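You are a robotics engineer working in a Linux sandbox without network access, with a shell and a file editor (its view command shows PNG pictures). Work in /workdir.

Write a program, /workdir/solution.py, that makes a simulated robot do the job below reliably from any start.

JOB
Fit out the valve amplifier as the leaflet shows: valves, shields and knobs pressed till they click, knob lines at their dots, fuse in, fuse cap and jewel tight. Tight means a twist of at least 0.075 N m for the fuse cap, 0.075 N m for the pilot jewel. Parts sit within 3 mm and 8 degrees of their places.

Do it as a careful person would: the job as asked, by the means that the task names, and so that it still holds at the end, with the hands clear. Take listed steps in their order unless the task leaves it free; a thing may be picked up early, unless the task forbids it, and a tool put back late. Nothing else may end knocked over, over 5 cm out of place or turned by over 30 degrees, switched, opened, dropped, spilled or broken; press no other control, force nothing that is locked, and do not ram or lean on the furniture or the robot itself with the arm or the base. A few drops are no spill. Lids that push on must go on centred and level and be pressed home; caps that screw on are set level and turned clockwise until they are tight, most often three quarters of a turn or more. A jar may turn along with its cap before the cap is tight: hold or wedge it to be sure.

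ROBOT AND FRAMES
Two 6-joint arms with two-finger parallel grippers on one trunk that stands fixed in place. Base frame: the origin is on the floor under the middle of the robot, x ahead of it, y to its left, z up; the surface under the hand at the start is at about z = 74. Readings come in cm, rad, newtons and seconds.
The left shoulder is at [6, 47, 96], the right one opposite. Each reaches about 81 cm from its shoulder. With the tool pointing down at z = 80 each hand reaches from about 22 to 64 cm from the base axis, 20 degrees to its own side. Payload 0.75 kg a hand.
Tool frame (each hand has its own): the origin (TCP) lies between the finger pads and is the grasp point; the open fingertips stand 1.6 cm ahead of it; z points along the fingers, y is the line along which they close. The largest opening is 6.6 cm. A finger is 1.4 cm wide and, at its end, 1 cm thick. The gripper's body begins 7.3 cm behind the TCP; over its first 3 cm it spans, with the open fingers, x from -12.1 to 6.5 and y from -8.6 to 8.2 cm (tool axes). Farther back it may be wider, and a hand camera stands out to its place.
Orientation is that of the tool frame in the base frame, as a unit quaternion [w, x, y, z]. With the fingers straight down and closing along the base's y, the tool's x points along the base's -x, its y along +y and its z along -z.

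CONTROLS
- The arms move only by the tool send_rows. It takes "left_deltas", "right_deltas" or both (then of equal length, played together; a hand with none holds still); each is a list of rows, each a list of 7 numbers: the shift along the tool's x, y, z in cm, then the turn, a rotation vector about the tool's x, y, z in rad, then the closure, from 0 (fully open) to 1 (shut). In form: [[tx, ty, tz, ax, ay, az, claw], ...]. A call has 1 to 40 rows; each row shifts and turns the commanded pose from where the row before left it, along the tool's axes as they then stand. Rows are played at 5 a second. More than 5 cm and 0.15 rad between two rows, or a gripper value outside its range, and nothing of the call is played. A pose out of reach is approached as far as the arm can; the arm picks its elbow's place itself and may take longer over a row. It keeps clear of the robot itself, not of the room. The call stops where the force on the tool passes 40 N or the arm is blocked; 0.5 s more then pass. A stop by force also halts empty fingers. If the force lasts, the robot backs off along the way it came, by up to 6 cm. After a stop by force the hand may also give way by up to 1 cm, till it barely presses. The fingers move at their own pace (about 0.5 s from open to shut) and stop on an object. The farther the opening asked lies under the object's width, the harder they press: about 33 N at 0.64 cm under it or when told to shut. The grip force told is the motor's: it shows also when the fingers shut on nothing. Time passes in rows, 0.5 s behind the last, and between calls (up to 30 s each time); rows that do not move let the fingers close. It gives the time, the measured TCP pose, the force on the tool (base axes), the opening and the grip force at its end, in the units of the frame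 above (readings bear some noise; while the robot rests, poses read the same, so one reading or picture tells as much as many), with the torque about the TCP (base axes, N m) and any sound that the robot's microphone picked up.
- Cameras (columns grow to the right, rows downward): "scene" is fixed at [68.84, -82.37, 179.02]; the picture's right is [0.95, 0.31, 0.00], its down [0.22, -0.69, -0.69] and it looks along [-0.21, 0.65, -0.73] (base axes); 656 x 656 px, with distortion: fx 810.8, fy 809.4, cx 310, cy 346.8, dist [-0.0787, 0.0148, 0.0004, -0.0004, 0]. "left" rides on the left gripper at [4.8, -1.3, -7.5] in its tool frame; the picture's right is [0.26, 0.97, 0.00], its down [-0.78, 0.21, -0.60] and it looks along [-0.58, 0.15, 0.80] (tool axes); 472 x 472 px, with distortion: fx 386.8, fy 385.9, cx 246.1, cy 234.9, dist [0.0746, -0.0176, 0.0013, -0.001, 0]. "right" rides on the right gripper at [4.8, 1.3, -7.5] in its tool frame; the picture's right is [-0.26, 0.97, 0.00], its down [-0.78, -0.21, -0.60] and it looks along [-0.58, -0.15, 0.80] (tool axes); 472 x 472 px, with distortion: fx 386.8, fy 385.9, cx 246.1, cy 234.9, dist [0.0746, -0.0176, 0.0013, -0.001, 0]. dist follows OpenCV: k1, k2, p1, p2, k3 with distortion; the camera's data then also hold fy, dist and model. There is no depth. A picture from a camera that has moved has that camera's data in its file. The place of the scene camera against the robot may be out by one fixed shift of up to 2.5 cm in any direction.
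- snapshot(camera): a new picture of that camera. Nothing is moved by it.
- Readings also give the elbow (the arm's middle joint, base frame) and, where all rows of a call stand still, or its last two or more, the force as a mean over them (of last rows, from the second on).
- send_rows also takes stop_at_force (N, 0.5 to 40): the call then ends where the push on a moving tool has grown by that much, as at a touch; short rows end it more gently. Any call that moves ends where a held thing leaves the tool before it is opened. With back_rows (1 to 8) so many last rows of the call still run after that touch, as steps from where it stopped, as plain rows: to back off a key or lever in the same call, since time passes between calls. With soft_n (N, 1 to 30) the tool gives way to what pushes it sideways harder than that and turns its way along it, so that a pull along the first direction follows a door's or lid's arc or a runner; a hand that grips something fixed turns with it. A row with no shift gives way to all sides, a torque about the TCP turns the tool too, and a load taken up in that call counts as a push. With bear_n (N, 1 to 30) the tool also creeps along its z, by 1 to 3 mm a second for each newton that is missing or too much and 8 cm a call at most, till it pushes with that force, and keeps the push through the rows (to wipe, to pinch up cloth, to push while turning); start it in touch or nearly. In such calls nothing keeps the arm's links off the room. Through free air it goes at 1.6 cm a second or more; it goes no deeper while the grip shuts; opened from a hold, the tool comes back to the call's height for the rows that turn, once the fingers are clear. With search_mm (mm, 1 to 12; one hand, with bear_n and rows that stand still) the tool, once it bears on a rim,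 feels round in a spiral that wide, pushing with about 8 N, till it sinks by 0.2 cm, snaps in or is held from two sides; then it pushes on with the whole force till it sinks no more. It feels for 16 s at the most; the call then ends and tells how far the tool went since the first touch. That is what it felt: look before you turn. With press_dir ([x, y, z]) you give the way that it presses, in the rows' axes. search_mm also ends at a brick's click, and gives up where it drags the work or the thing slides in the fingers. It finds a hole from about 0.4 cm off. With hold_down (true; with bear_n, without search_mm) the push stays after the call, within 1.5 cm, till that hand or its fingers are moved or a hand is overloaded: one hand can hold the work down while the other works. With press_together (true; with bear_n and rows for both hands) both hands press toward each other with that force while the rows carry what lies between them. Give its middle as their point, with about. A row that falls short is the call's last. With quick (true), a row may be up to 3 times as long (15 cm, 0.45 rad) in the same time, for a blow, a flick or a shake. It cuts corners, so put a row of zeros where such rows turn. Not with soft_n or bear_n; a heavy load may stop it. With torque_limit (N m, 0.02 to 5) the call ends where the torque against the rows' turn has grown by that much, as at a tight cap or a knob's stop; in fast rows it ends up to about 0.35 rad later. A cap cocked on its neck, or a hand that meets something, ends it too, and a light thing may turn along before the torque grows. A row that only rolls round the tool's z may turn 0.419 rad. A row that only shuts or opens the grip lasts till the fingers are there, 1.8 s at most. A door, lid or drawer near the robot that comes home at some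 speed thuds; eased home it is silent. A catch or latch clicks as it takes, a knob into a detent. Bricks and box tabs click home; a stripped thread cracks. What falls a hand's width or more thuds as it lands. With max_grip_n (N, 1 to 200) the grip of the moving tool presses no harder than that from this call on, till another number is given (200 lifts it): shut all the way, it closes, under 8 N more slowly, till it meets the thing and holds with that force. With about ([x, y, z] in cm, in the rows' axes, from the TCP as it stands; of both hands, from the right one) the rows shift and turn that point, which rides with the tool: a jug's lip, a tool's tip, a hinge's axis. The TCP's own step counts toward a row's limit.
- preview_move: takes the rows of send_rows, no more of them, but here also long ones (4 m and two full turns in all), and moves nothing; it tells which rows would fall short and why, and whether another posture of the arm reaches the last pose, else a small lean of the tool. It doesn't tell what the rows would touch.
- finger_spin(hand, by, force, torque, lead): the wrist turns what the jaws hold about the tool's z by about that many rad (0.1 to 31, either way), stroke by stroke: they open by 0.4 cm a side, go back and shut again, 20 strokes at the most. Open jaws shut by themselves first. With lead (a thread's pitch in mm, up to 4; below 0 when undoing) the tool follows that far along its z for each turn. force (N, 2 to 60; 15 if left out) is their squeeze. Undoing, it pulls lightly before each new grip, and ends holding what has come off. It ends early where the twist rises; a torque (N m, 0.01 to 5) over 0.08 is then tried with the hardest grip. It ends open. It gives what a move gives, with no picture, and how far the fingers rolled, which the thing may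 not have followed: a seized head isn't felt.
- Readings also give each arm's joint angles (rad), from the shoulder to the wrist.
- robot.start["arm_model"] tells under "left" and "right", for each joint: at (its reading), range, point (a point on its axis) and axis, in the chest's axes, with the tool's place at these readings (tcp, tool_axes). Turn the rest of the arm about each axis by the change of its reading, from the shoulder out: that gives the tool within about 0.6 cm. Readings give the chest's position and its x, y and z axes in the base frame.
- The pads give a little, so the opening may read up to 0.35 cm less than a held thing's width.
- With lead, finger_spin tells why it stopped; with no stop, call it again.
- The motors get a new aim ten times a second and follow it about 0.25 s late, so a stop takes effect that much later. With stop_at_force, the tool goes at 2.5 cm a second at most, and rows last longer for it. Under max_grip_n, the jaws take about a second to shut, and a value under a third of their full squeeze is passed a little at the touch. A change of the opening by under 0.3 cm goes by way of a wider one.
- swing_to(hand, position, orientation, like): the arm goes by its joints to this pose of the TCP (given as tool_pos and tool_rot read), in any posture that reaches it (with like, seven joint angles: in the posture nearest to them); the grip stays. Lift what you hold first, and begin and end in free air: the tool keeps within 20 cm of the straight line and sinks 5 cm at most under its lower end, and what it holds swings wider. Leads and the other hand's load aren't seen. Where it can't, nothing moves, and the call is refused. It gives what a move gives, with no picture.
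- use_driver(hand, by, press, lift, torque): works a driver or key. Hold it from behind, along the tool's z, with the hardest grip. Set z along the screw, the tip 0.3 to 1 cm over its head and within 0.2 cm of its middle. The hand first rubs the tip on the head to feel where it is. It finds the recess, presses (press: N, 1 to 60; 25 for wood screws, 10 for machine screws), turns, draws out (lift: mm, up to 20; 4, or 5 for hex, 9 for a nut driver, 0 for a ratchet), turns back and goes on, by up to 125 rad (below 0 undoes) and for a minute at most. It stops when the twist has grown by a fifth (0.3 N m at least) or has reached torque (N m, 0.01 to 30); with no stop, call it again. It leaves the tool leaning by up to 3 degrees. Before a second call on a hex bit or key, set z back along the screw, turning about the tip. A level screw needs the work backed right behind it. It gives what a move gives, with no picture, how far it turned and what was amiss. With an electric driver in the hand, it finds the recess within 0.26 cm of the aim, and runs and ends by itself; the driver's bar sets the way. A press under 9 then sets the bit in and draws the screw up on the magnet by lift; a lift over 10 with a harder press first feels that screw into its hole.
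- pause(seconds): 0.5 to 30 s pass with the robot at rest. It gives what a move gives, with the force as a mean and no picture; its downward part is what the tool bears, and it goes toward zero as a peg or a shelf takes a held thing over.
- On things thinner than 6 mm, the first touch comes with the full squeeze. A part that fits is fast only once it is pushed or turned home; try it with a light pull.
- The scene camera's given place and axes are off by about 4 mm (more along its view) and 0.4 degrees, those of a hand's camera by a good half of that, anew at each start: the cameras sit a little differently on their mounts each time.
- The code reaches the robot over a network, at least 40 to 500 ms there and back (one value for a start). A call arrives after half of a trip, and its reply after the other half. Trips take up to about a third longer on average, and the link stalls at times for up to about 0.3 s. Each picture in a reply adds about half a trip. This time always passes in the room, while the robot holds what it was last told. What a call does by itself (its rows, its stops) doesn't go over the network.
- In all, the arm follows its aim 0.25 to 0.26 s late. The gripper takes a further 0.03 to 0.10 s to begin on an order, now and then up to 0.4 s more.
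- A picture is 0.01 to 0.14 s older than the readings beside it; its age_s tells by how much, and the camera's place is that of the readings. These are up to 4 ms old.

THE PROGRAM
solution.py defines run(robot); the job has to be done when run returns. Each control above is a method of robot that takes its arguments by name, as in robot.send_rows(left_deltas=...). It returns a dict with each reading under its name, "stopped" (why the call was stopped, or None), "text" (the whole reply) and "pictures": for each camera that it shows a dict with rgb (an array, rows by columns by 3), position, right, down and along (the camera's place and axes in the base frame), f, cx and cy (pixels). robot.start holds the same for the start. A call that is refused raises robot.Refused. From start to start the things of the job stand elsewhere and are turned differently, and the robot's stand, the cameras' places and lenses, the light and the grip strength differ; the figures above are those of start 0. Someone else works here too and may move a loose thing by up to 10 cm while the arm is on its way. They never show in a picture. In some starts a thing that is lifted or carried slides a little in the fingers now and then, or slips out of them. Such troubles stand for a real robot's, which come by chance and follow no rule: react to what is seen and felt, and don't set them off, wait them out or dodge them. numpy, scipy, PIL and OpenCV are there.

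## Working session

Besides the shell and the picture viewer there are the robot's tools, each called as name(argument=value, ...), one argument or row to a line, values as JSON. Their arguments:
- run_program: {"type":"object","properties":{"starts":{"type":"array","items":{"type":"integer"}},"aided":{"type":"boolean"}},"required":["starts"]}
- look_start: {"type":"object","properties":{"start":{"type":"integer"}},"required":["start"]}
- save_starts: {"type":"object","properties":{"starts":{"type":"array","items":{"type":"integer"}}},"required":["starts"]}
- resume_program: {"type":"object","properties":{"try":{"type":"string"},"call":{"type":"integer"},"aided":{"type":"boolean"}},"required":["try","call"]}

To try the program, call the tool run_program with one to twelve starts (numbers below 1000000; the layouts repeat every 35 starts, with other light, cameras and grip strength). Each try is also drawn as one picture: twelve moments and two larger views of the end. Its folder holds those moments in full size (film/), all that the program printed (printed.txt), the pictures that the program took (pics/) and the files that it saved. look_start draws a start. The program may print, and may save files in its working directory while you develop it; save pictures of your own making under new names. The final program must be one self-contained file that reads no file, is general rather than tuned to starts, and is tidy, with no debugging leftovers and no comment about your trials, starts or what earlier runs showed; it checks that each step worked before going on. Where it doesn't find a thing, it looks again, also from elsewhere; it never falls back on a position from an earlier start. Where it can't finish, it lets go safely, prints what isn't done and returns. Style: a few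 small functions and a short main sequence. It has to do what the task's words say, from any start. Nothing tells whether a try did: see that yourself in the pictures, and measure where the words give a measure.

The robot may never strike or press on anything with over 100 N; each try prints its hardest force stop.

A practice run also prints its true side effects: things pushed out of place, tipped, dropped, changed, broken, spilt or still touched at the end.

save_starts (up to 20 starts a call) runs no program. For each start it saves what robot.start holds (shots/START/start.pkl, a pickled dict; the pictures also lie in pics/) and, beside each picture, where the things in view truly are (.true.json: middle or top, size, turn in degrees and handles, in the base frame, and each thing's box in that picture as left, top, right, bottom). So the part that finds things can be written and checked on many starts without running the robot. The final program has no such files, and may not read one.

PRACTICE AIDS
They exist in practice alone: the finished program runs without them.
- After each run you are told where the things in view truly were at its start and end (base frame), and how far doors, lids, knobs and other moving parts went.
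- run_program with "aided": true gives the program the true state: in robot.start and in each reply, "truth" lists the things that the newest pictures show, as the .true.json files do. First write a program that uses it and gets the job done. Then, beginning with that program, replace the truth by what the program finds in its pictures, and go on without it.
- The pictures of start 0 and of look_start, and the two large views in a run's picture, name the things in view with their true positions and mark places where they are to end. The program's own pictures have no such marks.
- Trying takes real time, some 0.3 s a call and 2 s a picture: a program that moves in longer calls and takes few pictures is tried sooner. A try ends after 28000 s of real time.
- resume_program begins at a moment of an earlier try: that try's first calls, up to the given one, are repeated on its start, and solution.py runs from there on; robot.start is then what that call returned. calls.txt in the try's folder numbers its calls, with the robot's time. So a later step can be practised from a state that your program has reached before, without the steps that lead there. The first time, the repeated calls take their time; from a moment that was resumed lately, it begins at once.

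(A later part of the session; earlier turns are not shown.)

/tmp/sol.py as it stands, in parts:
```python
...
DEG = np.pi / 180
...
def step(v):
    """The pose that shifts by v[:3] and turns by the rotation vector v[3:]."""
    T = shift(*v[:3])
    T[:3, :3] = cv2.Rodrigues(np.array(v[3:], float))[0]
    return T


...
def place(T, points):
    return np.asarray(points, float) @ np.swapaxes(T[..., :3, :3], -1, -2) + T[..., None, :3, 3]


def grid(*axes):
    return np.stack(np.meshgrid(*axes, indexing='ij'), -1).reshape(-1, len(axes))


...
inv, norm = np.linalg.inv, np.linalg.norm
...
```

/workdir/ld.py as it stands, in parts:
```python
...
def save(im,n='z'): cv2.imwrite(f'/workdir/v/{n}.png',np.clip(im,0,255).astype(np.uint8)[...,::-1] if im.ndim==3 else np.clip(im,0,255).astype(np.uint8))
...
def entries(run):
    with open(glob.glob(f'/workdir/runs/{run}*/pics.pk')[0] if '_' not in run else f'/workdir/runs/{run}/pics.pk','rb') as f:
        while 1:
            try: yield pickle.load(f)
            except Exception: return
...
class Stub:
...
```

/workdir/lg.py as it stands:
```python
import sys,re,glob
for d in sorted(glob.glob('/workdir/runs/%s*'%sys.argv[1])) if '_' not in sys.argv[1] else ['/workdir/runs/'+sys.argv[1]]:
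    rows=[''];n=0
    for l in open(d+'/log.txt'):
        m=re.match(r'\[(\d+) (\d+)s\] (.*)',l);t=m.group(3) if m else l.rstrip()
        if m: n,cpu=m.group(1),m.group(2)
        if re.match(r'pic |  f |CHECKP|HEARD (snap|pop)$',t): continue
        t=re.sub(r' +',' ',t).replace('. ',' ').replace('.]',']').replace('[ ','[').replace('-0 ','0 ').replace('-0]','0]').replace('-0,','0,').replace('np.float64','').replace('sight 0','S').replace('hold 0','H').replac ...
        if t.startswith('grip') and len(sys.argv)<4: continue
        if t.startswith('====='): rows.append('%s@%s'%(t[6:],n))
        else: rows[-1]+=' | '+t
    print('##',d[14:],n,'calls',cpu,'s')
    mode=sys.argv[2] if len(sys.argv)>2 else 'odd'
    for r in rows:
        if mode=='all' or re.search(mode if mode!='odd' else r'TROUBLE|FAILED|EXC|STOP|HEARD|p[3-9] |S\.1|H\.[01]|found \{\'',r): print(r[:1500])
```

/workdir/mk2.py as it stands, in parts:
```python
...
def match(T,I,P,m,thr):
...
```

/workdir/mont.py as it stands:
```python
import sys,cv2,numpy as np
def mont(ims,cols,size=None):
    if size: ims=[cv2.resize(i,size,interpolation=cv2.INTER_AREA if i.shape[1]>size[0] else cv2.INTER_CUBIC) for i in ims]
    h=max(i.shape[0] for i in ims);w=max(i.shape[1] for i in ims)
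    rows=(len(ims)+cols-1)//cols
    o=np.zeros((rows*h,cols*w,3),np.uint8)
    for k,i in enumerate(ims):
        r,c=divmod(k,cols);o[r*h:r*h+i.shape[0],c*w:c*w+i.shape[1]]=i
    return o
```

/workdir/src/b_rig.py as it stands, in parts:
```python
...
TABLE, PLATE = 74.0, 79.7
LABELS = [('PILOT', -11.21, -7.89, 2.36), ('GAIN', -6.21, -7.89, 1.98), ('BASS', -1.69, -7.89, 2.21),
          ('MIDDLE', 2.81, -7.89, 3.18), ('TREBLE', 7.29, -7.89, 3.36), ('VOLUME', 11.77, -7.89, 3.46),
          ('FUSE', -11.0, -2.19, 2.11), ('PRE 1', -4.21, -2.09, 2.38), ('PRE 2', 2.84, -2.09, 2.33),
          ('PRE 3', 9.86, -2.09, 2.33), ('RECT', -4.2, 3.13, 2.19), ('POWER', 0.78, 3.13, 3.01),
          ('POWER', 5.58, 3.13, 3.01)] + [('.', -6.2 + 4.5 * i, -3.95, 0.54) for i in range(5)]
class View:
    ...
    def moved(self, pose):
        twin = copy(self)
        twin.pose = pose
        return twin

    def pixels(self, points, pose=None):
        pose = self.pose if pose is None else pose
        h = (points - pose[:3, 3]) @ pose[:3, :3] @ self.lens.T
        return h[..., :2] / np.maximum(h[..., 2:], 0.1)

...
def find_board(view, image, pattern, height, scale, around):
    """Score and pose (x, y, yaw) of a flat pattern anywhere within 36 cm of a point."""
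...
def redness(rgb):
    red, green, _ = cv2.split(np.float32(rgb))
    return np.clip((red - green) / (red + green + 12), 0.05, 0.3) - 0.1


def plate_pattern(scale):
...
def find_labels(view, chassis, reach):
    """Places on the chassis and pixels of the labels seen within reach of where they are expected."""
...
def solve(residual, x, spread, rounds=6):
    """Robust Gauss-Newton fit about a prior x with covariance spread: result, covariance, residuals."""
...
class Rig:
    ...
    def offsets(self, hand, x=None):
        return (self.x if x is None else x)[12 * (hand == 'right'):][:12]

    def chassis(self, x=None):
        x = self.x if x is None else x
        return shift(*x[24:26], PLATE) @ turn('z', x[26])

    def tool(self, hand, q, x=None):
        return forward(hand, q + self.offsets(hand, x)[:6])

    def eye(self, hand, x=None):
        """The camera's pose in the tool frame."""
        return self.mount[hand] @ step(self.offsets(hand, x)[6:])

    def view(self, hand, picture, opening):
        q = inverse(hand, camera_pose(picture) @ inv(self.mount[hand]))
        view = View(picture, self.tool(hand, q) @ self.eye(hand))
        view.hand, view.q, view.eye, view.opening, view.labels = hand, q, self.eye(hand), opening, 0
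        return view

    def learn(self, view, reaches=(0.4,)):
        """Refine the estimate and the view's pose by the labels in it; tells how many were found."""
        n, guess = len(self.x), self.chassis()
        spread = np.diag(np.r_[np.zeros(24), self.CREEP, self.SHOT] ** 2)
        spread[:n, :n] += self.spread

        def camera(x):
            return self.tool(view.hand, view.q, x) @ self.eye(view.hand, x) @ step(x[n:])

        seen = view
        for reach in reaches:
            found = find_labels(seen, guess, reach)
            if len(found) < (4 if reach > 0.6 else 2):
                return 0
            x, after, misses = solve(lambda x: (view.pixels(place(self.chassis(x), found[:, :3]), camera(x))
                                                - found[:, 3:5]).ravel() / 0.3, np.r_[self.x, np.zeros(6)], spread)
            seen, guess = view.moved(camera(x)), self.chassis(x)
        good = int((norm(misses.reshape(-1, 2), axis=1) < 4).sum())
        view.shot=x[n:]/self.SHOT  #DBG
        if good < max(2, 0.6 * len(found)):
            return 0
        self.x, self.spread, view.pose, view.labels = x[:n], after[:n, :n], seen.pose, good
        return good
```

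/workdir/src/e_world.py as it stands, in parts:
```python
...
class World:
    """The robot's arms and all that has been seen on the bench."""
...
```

```bash
cd /workdir && grep -v "\] pic \|CHECKP" runs/029_start1/log.txt | cut -c1-260 | tail -42; python lg.py 031_start34 all | cut -c1-1400 | sed -n '15p' | grep -o "H\.[0-9]* [^|]*" | tail -5; tail -25 runs/031_start34/printed.txt | cut -c1-200
```

```text
[91 4s] 170:-7/0.10 209:7/0.12 220:7/0.11 [0.9 0.1 1.3] 1.97
[97 4s] 260:-8/0.07 300:0/0.15 310:-2/0.16 [1.7 0.3 1.5] 1.95
[103 4s] 350:8/0.06 390:-5/0.15 401:2/0.16 [1.1 0.1 1.2] 1.98
[109 4s] 441:-2/0.09 481:0/0.11 491:5/0.27 [1.9 0.2 0.8] 1.96
[115 4s] 531:4/0.10 571:11/0.10 581:9/0.16 [1.4 0.2 1.2] 1.98
[121 4s] 621:-22/0.13 661:1/0.16 672:6/0.29 [1.5 0.3 0.6] 1.96
[127 4s] 711:0/0.07 752:-9/0.17 761:1/0.12 [ 0.8  0.5 -0.2] 1.99
[133 4s] 801:-17/0.08 842:-7/0.11 851:-5/0.16 [1.2 0.5 0.3] 1.98
[139 4s] 891:-17/0.07 932:0/0.17 942:-6/0.16 [ 1.4  0.5 -0.6] 1.98
[145 4s] 982:-9/0.09 1022:2/0.15 1032:0/0.16 [1.9 0.3 0.1] 1.96
[151 4s] 1072:-12/0.15 1111:6/0.47 1122:3/0.31 [ 2.7  0.2 -0.4] 2.0
[157 4s] 1161:2/0.32 1201:16/0.48 1211:5/0.34 [ 2.3  0.4 -0.7] 1.99
[163 5s] 1250:21/0.33 1290:5/0.44 1301:5/0.38 [ 2.9  0.4 -0.7] 1.99
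[169 5s] 1340:8/0.38 1379:16/0.55 1390:3/0.35 [ 2.1  0.7 -1.5] 2.02
[175 5s] 1429:-3/0.38 1469:19/0.59 1480:13/0.34 [ 3.5  0.6 -2. ] 1.98
[181 5s] 1519:16/0.33 1558:2/0.47 1570:0/0.37 [ 3.6  0.6 -1.4] 1.98
[187 5s] 1609:11/0.43 1649:14/0.50 1660:5/0.35 [ 3.3  0.6 -1.6] 1.98
[193 5s] 1698:10/0.43 1738:16/0.50 1749:10/0.33 [ 3.8  0.8 -2.1] 2.04
[200 5s] ===== jewel
[200 6s] route jewel 4.0 [('r', 0, 0.9, array([ 45., -19.,  80.]), 1)] 2
[204 6s] sight jewel score 0.34 moved [-0.5  -0.42 -0.04] err None
[208 6s] sight jewel score 0.32 moved [ 0.01 -0.02 -0.  ] err None
[211 6s] grip 2.01 [-0.06 -0.02  0.53  0.07 -0.01  0.12]
[217 7s] hold 0.28 [-1.45 -0.27 -1.46  0.    5.75  0.  ] err None
[223 7s]   f 0.0 [ 0.3 -0.7  8.9] F [-11.  -8.   1.] 
[224 7s]   f 0.0 [ 0.  -0.6  8.2] F [-7. -6.  2.] 
[225 7s]   f 3.0 [ 1.  -0.1  6. ] F [ 2. -0.  4.] 
[226 7s]   f 3.0 [ 0.3 -0.2  3.4] F [-4. -3.  3.] 
[227 7s]   f 3.0 [-0.1  0.1  1.2] F [3. 2. 8.] 
[228 7s]   f 3.0 [-0.   0.1  0.7] F [ 2.  1. 12.] 
[229 7s] peck 0 height 0.08 
[229 7s] -119.99999999999999 119.99999999999999
[232 7s] 40:1/-0.02 79:6/0.08 119:3/0.09 [-0.   0.5 -0.1] 2.01
[241 7s] 160:-5/0.12 199:1/0.01 239:1/0.01 279:1/0.01 319:-8/0.04 359:6/0.11 [-0.5  3.2  0.5] 1.98
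[250 7s] 399:-8/0.03 439:-1/-0.01 479:-1/0.00 519:0/-0.03 559:6/0.09 599:1/0.11 [-0.4  3.6  0.4] 1.94
[259 7s] 639:5/0.16 679:0/0.06 719:0/-0.03 758:-4/0.01 798:3/0.04 838:0/0.08 [-0.4  4.6 -0.5] 1.95
[268 7s] 878:1/0.11 918:-4/0.02 958:-9/0.03 998:-6/0.01 1038:5/0.03 1078:-4/0.08 [-0.2  4.5 -0.9] 1.97
[274 8s] STOP stopped in row 8 (right hand): the held thing left the tool; the commanded pose is now the measured one
[277 8s] 1117:7/0.18 1157:-1/0.09 1195:0/-0.01 1235:9/-0.07 1276:0/0.02 1317:-1/0.11 [ 7.4 -9.6  4.4] 0.01
[285 8s] STOP stopped in row 7 (right hand): the held thing left the tool; the commanded pose is now the measured one
[287 8s] 1357:17/0.28 1397:10/0.12 1436:24/0.17 1475:15/0.26 1504:0/-0.05 1544:0/0.09 1557:1/0.12 [ 7.2 -9.4  6. ] 0.0
[296 8s] 1598:3/0.01 1637:13/0.13 1676:12/0.15 1715:18/0.25 1755:7/0.17 1794:13/0.24 [-1.4  0.7  4.4] 1.92
H.34 [0 0 0] e1,-1,0 t1/5 
H.34 [-2 1 0] e1,0,1 t0/0 
H.30 [0 0 0] e1,1,0 t1/0 
H.33 [0 0 0] e1,1,0 t0/2 
H.30 [0
the knob did not go in; trying again
the knob did not go in; trying again
the knob did not go in; trying again
the knob did not go in; trying again
the hand finds no room at the knob; trying again
the hand finds no room at the knob; trying again
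the hand finds no room at the knob; trying again
the hand finds no room at the knob; trying again
the hand finds no room at the knob; trying again
the hand finds no room at the knob; trying again
the hand finds no room at the knob; trying again
the hand finds no room at the knob; trying again
the hand finds no room at the knob; trying again
the hand finds no room at the knob; trying again
the hand finds no room at the knob; trying again
the hand finds no room at the knob; trying again
the hand finds no room at the knob; trying again
the hand finds no room at the knob; trying again
the hand finds no room at the knob; trying again
the hand finds no room at the knob; trying again
the hand finds no room at the knob; trying again
the hand finds no room at the knob; trying again
the hand finds no room at the knob; trying again
the hand finds no room at the knob; trying again
the hand finds no room at the knob; trying again
```

```bash
cd /workdir && export OMP_NUM_THREADS=1 && cat > t31.py <<'EOF'
from ld import *
run='031_start0';E=list(entries(run))[:10];w=World(Stub(run));rig=w.rig;rig.x[24:]=E[0]['x'][24:]
ims=[]
for i,e in enumerate(E):
    pic={**e['pic'],'rgb':cv2.imdecode(e['pic']['rgb'],1)};v=rig.view(e['h'],pic,6.6);p0=v.pose
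    if i>=6:
        F=find_labels(v,rig.chassis(),2.5);pr=v.pixels(place(rig.chassis(),F[:,:3]))
        print(i,np.c_[F[:,:2],F[:,3:5]-pr,F[:,5]])
        im=v.rgb.copy()
        for _,x,y,_ in LABELS: cv2.circle(im,tuple(np.int32(v.pixels(place(rig.chassis(),[[x,y,0]]))[0])),3,(0,255,0),-1)
        for f in F: cv2.circle(im,tuple(np.int32(f[3:5])),3,(0,0,255),-1)
        ims.append(im)
    n=rig.learn(v,(2.5,1.,.4));print(i,n,rig.offsets(e['h'])[:6]*1e3,rig.offsets(e['h'])[6:])
save(mont(ims,2))
EOF
python t31.py
```

```text
0 0 [0. 0. 0. 0. 0. 0.] [0. 0. 0. 0. 0. 0.]
1 4 [  -2.01    5.56   -8.54   19.93 -110.78   -8.63] [ 0.02 -0.01  0.02  0.   -0.   -0.  ]
2 2 [ -1.65  10.78 -30.23  -0.99 -71.86 -22.14] [-0.1   0.03  0.14 -0.   -0.   -0.  ]
3 0 [ -1.65  10.78 -30.23  -0.99 -71.86 -22.14] [-0.1   0.03  0.14 -0.   -0.   -0.  ]
4 0 [ -1.65  10.78 -30.23  -0.99 -71.86 -22.14] [-0.1   0.03  0.14 -0.   -0.   -0.  ]
5 5 [ -3.89 -10.28   7.36  -5.71 -54.39 -20.29] [-0.15 -0.09 -0.04  0.01 -0.01 -0.01]
6 [[-11.21  -7.89  -9.11  15.98   0.7 ]
 [ -6.21  -7.89   1.58   5.     0.78]
 [ -1.69  -7.89   0.83   4.3    0.82]
 [  2.81  -7.89   4.31   0.38   0.75]
 [-11.    -2.19   7.27  -2.68   0.74]
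 [ -4.21  -2.09   6.73  -5.5    0.69]
 [ -4.2    3.13 -12.43  -2.18   0.75]]
6 4 [  22.91   49.25  -12.63 -159.55  -76.5   -16.34] [-0.1  -0.12  0.01 -0.01  0.    0.  ]
7 [[-11.    -2.19 -49.94  -2.88   0.66]
 [ -4.21  -2.09 -41.15  -2.89   0.65]
 [ -4.2    3.13  -9.2  -20.53   0.64]]
7 0 [  22.91   49.25  -12.63 -159.55  -76.5   -16.34] [-0.1  -0.12  0.01 -0.01  0.    0.  ]
8 []
8 0 [  22.91   49.25  -12.63 -159.55  -76.5   -16.34] [-0.1  -0.12  0.01 -0.01  0.    0.  ]
9 [[-11.21  -7.89 -32.06 -16.39   0.69]
 [ -6.21  -7.89 -12.75   8.55   0.77]
 [-11.    -2.19  -3.97  15.15   0.66]
 [ -4.21  -2.09   0.36  15.96   0.73]
 [ -4.2    3.13   5.12  26.99   0.78]]
9 0 [  22.91   49.25  -12.63 -159.55  -76.5   -16.34] [-0.1  -0.12  0.01 -0.01  0.    0.  ]
```

View /workdir/v/z.png

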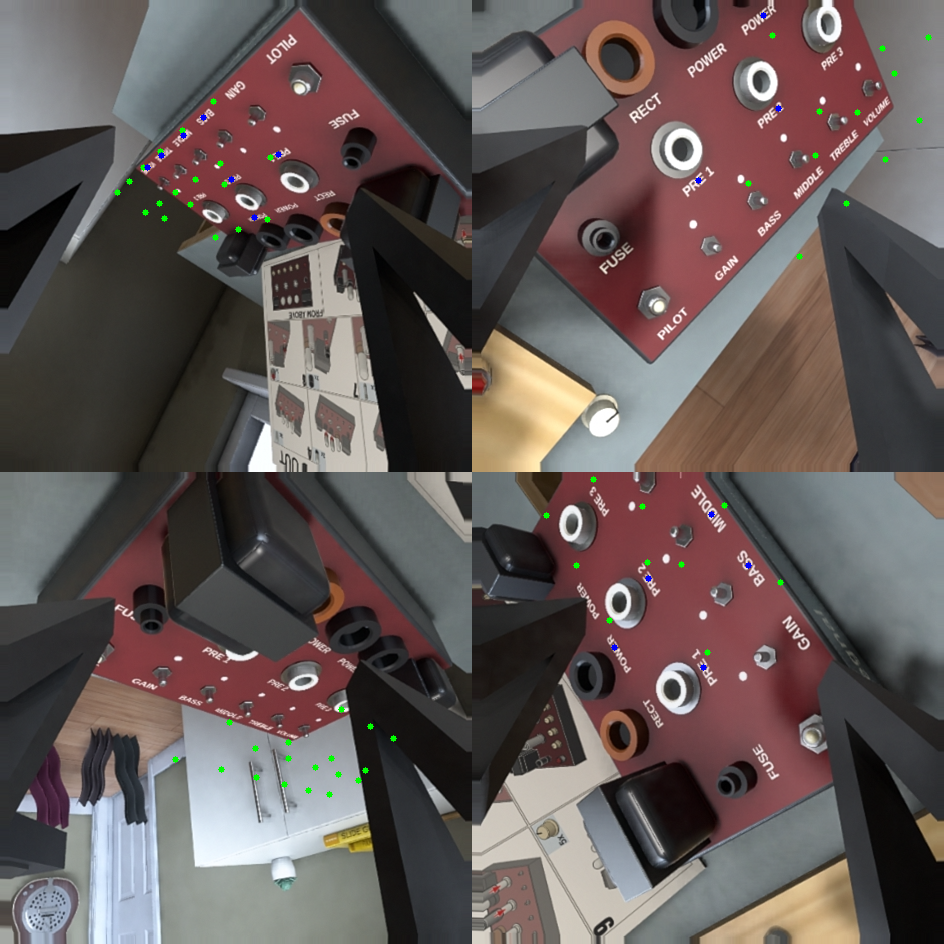

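```bash
cd /workdir && export OMP_NUM_THREADS=1 && python - <<'EOF'
import re
s=open('src/b_rig.py').read()
i=s.index('    def learn(self, view')
s=s[:i]+'''    def match(self, view, pose, reaches):
        """Fit the estimate to the labels found from a guess of the view's pose; the first result counts them."""
        n, chassis = len(self.x), self.chassis()
        spread = np.diag(np.r_[np.zeros(24), self.CREEP, self.SHOT] ** 2)
        spread[:n, :n] += self.spread

        def camera(x):
            return self.tool(view.hand, view.q, x) @ self.eye(view.hand, x) @ step(x[n:])

        for reach in reaches:
            found = find_labels(view.moved(pose), chassis, reach)
            if len(found) < (4 if reach > 0.6 else 2):
                return 0, None, None, None
            x, after, misses = solve(lambda x: (view.pixels(place(self.chassis(x), found[:, :3]), camera(x))
                                                - found[:, 3:5]).ravel() / 0.3, np.r_[self.x, np.zeros(6)], spread)
            pose, chassis = camera(x), self.chassis(x)
        good = int((norm(misses.reshape(-1, 2), axis=1) < 4).sum())
        view.shot=x[n:]/self.SHOT  #DBG
        return good * (good >= 0.6 * len(found)), x[:n], after[:n, :n], pose

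    def learn(self, view, wide=False):
        """Refine the estimate and the view's pose by the labels in it; wide searches for labels that are far off."""
        best = 0, None, None, None
        for pan in sorted(grid(*[np.arange(-10, 11, 5) * DEG] * 2), key=norm)[:25 if wide else 1]:
            found = self.match(view, view.pose @ step([0, 0, 0, *pan, 0]), (1.8, 0.8, 0.4) if wide else (0.4,))
            best = max(best, found, key=lambda f: f[0])
            if best[0] >= 11:
                break
        if best[0] >= (8 if wide else 2):
            view.labels, self.x, self.spread, view.pose = best
        return view.labels
'''
open('src/b_rig.py','w').write(s)
EOF
cat > t31.py <<'EOF'
from ld import *
for run in sys.argv[1].split(','):
    E=list(entries(run))[:10];w=World(Stub(run));rig=w.rig;out=[];t=time.time()
    for i,e in enumerate(E):
        pic={**e['pic'],'rgb':cv2.imdecode(e['pic']['rgb'],1)};v=rig.view(e['h'],pic,6.6)
        if i==0: rig.x[24:]=find_board(v,redness(v.rgb),plate_pattern(3),PLATE,3,(58,-15))[1]
        out.append('%s%d/%d'%(e['h'][0],rig.learn(v,True),e['labels']))
    print(run,*out,(rig.offsets('left')[:6]*1e3).round(),(rig.offsets('right')[:6]*1e3).round(),'%.1fs'%(time.time()-t))
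EOF
python t31.py $(ls runs | grep -E "^0(22|23|24|31)_" | tr '\n' ',' | sed 's/,$//')
```

```text
022_start1 r10/0 r16/16 r8/8 r11/11 r17/17 r13/13 l13/13 l17/17 l0/0 l0/0 [ 24.  15. -21. -68.  -7.  -9.] [  0.  -1.   1.  -9. -10. -36.] 4.3s
022_start11 r18/0 r16/16 r13/13 r12/12 r16/16 r15/15 l0/12 l11/11 l14/14 l13/13 [  3.   1.   1.  -4.  11. -50.] [ -7.  -3.   2.  19.  17. -38.] 4.0s
023_start14 r9/0 r16/16 r11/11 r12/12 r9/9 r16/16 l0/3 l13/13 l0/0 l0/0 [ -3. -12.  13.  28. -40. -61.] [-16.  -3.   2.  17.  -9. -19.] 5.9s
023_start16 r14/0 r17/17 r10/10 r12/12 r16/16 r16/16 l15/15 l17/17 l13/13 l15/15 [ 14.   2.  -3. -10. -35. -46.] [-11.  -5.   2.  18.  -0. -25.] 4.0s
023_start20 r11/0 r15/15 r10/10 r11/11 r9/9 r16/16 l17/17 l11/11 l13/13 l12/12 [-13.  -2.   8.   9.   9. -16.] [  6.  -4.   4.  -4. -23.  16.] 4.7s
023_start23 r16/0 r15/15 r9/9 r11/11 r15/15 r15/15 l0/0 l11/11 l16/16 l16/16 [ -4.  -3.  -0.  20. -14.  56.] [-10.  -2.  -1.  24.   3.   6.] 5.1s
023_start27 r13/0 r15/15 r11/11 r15/15 r12/12 r15/15 l13/0 l16/10 l14/14 l12/12 [ 13.   2.   1.  -4. -52.  37.] [  3.  -3.   4. -41.  -3.  58.] 3.9s
023_start34 r17/0 r14/14 r11/11 r12/12 r18/18 r15/15 l0/0 l12/12 l15/15 l15/15 [-24.   1.  -0.  26.  54. -50.] [ -5.  -8.   7.  58. -23.  35.] 3.9s
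023_start4 r15/0 r16/16 r10/10 r10/10 r15/15 r16/16 l0/13 l13/13 l14/14 l10/10 [-20.  -1. -10.  64.  27. -17.] [  5.  -3.   2. -20.   3.   8.] 7.1s
023_start7 r12/0 r17/17 r10/10 r11/11 r14/14 r13/13 l15/15 l18/18 l12/12 l12/12 [  8.   2.   2. -35. -13. -12.] [  8.  -2.   1. -12. -17. -14.] 4.4s
024_start1 r10/0 r16/16 r9/9 r11/11 r18/18 r13/13 l14/14 l13/13 l15/15 l14/14 [ 24.  13. -11. -64. -16. -13.] [  5.  -0.  -1.  -9.  -9. -34.] 4.8s
024_start34 r17/0 r14/14 r11/11 r12/12 r18/18 r15/15 l0/0 l12/12 l10/10 l16/16 [-25.   8.  -9.  27.  57. -52.] [ -6.  -8.   6.  57. -23.  35.] 4.7s
031_start0 r15/0 r18/18 r17/17 r13/13 r14/14 r15/15 l17/6 l17/0 l11/0 l14/4 [ 15.   5. -12. -50. -31.  16.] [ 12.  -3.   3. -15. -59.  21.] 3.9s
031_start1 r10/0 r16/16 r8/8 r11/11 r18/18 r14/14 l14/14 l13/13 l15/15 l14/14 [ 24.  13. -13. -64. -15. -13.] [  5.   0.  -1.  -9. -10. -34.] 4.6s
031_start34 r17/0 r14/14 r11/11 r12/12 r18/18 r15/15 l0/0 l12/12 l9/9 l15/15 [-25.   9.  -9.  27.  57. -52.] [ -6.  -8.   6.  57. -23.  36.] 4.3s
```

```bash
cd /workdir && export OMP_NUM_THREADS=1 && cat > t32.py <<'EOF'
from ld import *
ims=[]
for run in ['022_start11','023_start4','024_start34','023_start23']:
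    E=list(entries(run))[:7];w=World(Stub(run));rig=w.rig
    for i,e in enumerate(E):
        pic={**e['pic'],'rgb':cv2.imdecode(e['pic']['rgb'],1)};v=rig.view(e['h'],pic,6.6)
        if i==0: rig.x[24:]=find_board(v,redness(v.rgb),plate_pattern(3),PLATE,3,(58,-15))[1]
        if i==6:
            print(run,[rig.match(v,v.pose@step([0,0,0,*p,0]),(1.8,.8,.4))[0] for p in sorted(grid(*[np.arange(-10, 11, 5) * DEG] * 2), key=norm)])
            print([len(find_labels(v.moved(v.pose@step([0,0,0,*p,0])),rig.chassis(),1.8)) for p in sorted(grid(*[np.arange(-10, 11, 5) * DEG] * 2), key=norm)])
            im=v.rgb.copy()
            for _,x,y,_ in LABELS: cv2.circle(im,tuple(np.int32(v.pixels(place(rig.chassis(),[[x,y,0]]))[0])),3,(0,255,0),-1)
            ims.append(im)
        rig.learn(v,True)
save(mont(ims,2))
EOF
python t32.py
```

```text
022_start11 [0, 0, 0, 0, 0, 0, 0, 0, 0, 0, 0, 0, 0, 0, 0, 0, 0, 0, 0, 0, 0, 0, 0, 0, 0]
[3, 0, 3, 2, 0, 0, 1, 1, 0, 0, 1, 1, 0, 0, 0, 0, 2, 0, 0, 0, 0, 0, 0, 0, 0]
023_start4 [0, 0, 0, 6, 0, 0, 0, 0, 0, 0, 0, 0, 0, 0, 0, 0, 0, 0, 0, 0, 0, 0, 0, 0, 0]
[3, 1, 1, 4, 1, 3, 1, 0, 2, 0, 0, 4, 0, 0, 0, 2, 1, 0, 0, 0, 0, 0, 0, 0, 0]
024_start34 [0, 0, 0, 0, 0, 0, 0, 0, 0, 0, 0, 0, 0, 0, 0, 0, 0, 0, 0, 0, 0, 0, 0, 0, 0]
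[1, 0, 0, 0, 1, 0, 2, 2, 0, 0, 0, 0, 0, 0, 1, 0, 1, 2, 0, 0, 0, 0, 0, 0, 0]
023_start23 [0, 0, 0, 0, 0, 0, 0, 0, 0, 0, 0, 0, 0, 0, 0, 0, 0, 0, 0, 0, 0, 0, 0, 0, 0]
[3, 0, 0, 0, 0, 0, 2, 1, 0, 0, 0, 0, 0, 0, 1, 0, 2, 2, 0, 0, 0, 0, 0, 0, 0]
```

View /workdir/v/z.png

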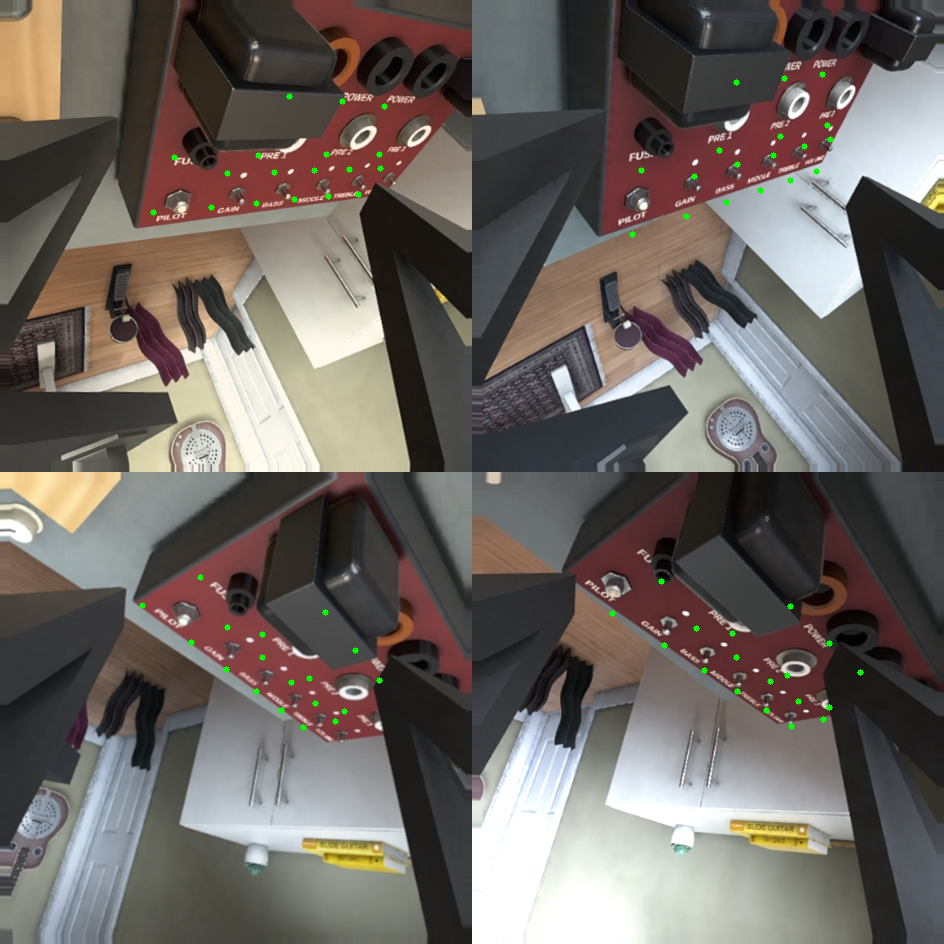

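```bash
cd /workdir && grep -n -B6 -A6 "40 N" runs/031_start34/log.txt | cut -c1-170 | head -40; python - <<'EOF'
L=open('/workdir/runs/031_start34/calls.txt').read().split('\n')
import re
n=[int(re.match(r'\[(\d+)',l).group(1)) for l in open('/workdir/runs/031_start34/log.txt') if '40 N' in l][0]
print(L[n-12:n+3])
EOF
```

```text
528-[1400 121s] peck 0 0.43 
529-[1402 121s] pull -0.02
530-[1409 121s] pic 77 right [41. -8. 93.] [ 0.8  0.8  0.9 -0.1  1.3  0. ] 5 [-0.1  0.4 -0.2 -0.2 -0.   0.2]
531-[1639 123s] twists 59 59 60 59 59 59 59 59 60 60 60 60 59 59 2! 59 59 58 58 59 59 59 58 58 58 59 58 59 59 59 59 58 58 59 58 58 58 58 58 59
532-[1639 123s] TROUBLE the jewel does not get tight
533-[1647 124s] pic 78 right [40. -8. 93.] [ 0.8  0.8  1.  -0.1  1.3 -0. ] 4 [-0.   0.8  0.2 -0.5 -0.1  0.4]
534:[1851 126s] STOP stopped in row 6 (right hand): the force on the tool passed its limit at 40 N (the readings are from after the stop); the commanded pose is now the m
535-[1869 126s] STOP stopped in row 15 (right hand): the held thing left the tool; the commanded pose is now the measured one
536-[1875 126s] STOP stopped in row 13 (right hand): the held thing left the tool; the commanded pose is now the measured one
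537-[1880 126s] STOP stopped in row 2 (right hand): the held thing left the tool; the commanded pose is now the measured one
538-[1880 126s] TROUBLE the fingers missed the jewel
539-[1888 126s] pic 79 right [40. -8. 93.] [ 0.8  0.8  0.9 -0.1  1.3  0. ] 0 []
540-[1894 127s] STOP stopped in row 9 (right hand): the held thing left the tool; the commanded pose is now the measured one
['1840 3073.0 s send_rows', '1841 3076.8 s send_rows', '1842 3078.0 s send_rows', '1843 3079.2 s send_rows', '1844 3080.3 s send_rows', '1845 3085.7 s send_rows', '1846 3086.9 s send_rows', '1847 3090.7 s send_rows', '1848 3091.9 s send_rows', '1849 3093.0 s send_rows', '1850 3094.2 s send_rows', '1851 3095.9 s send_rows', '1852 3097.1 s send_rows', '1853 3098.7 s send_rows', '1854 3099.9 s send_rows']
```

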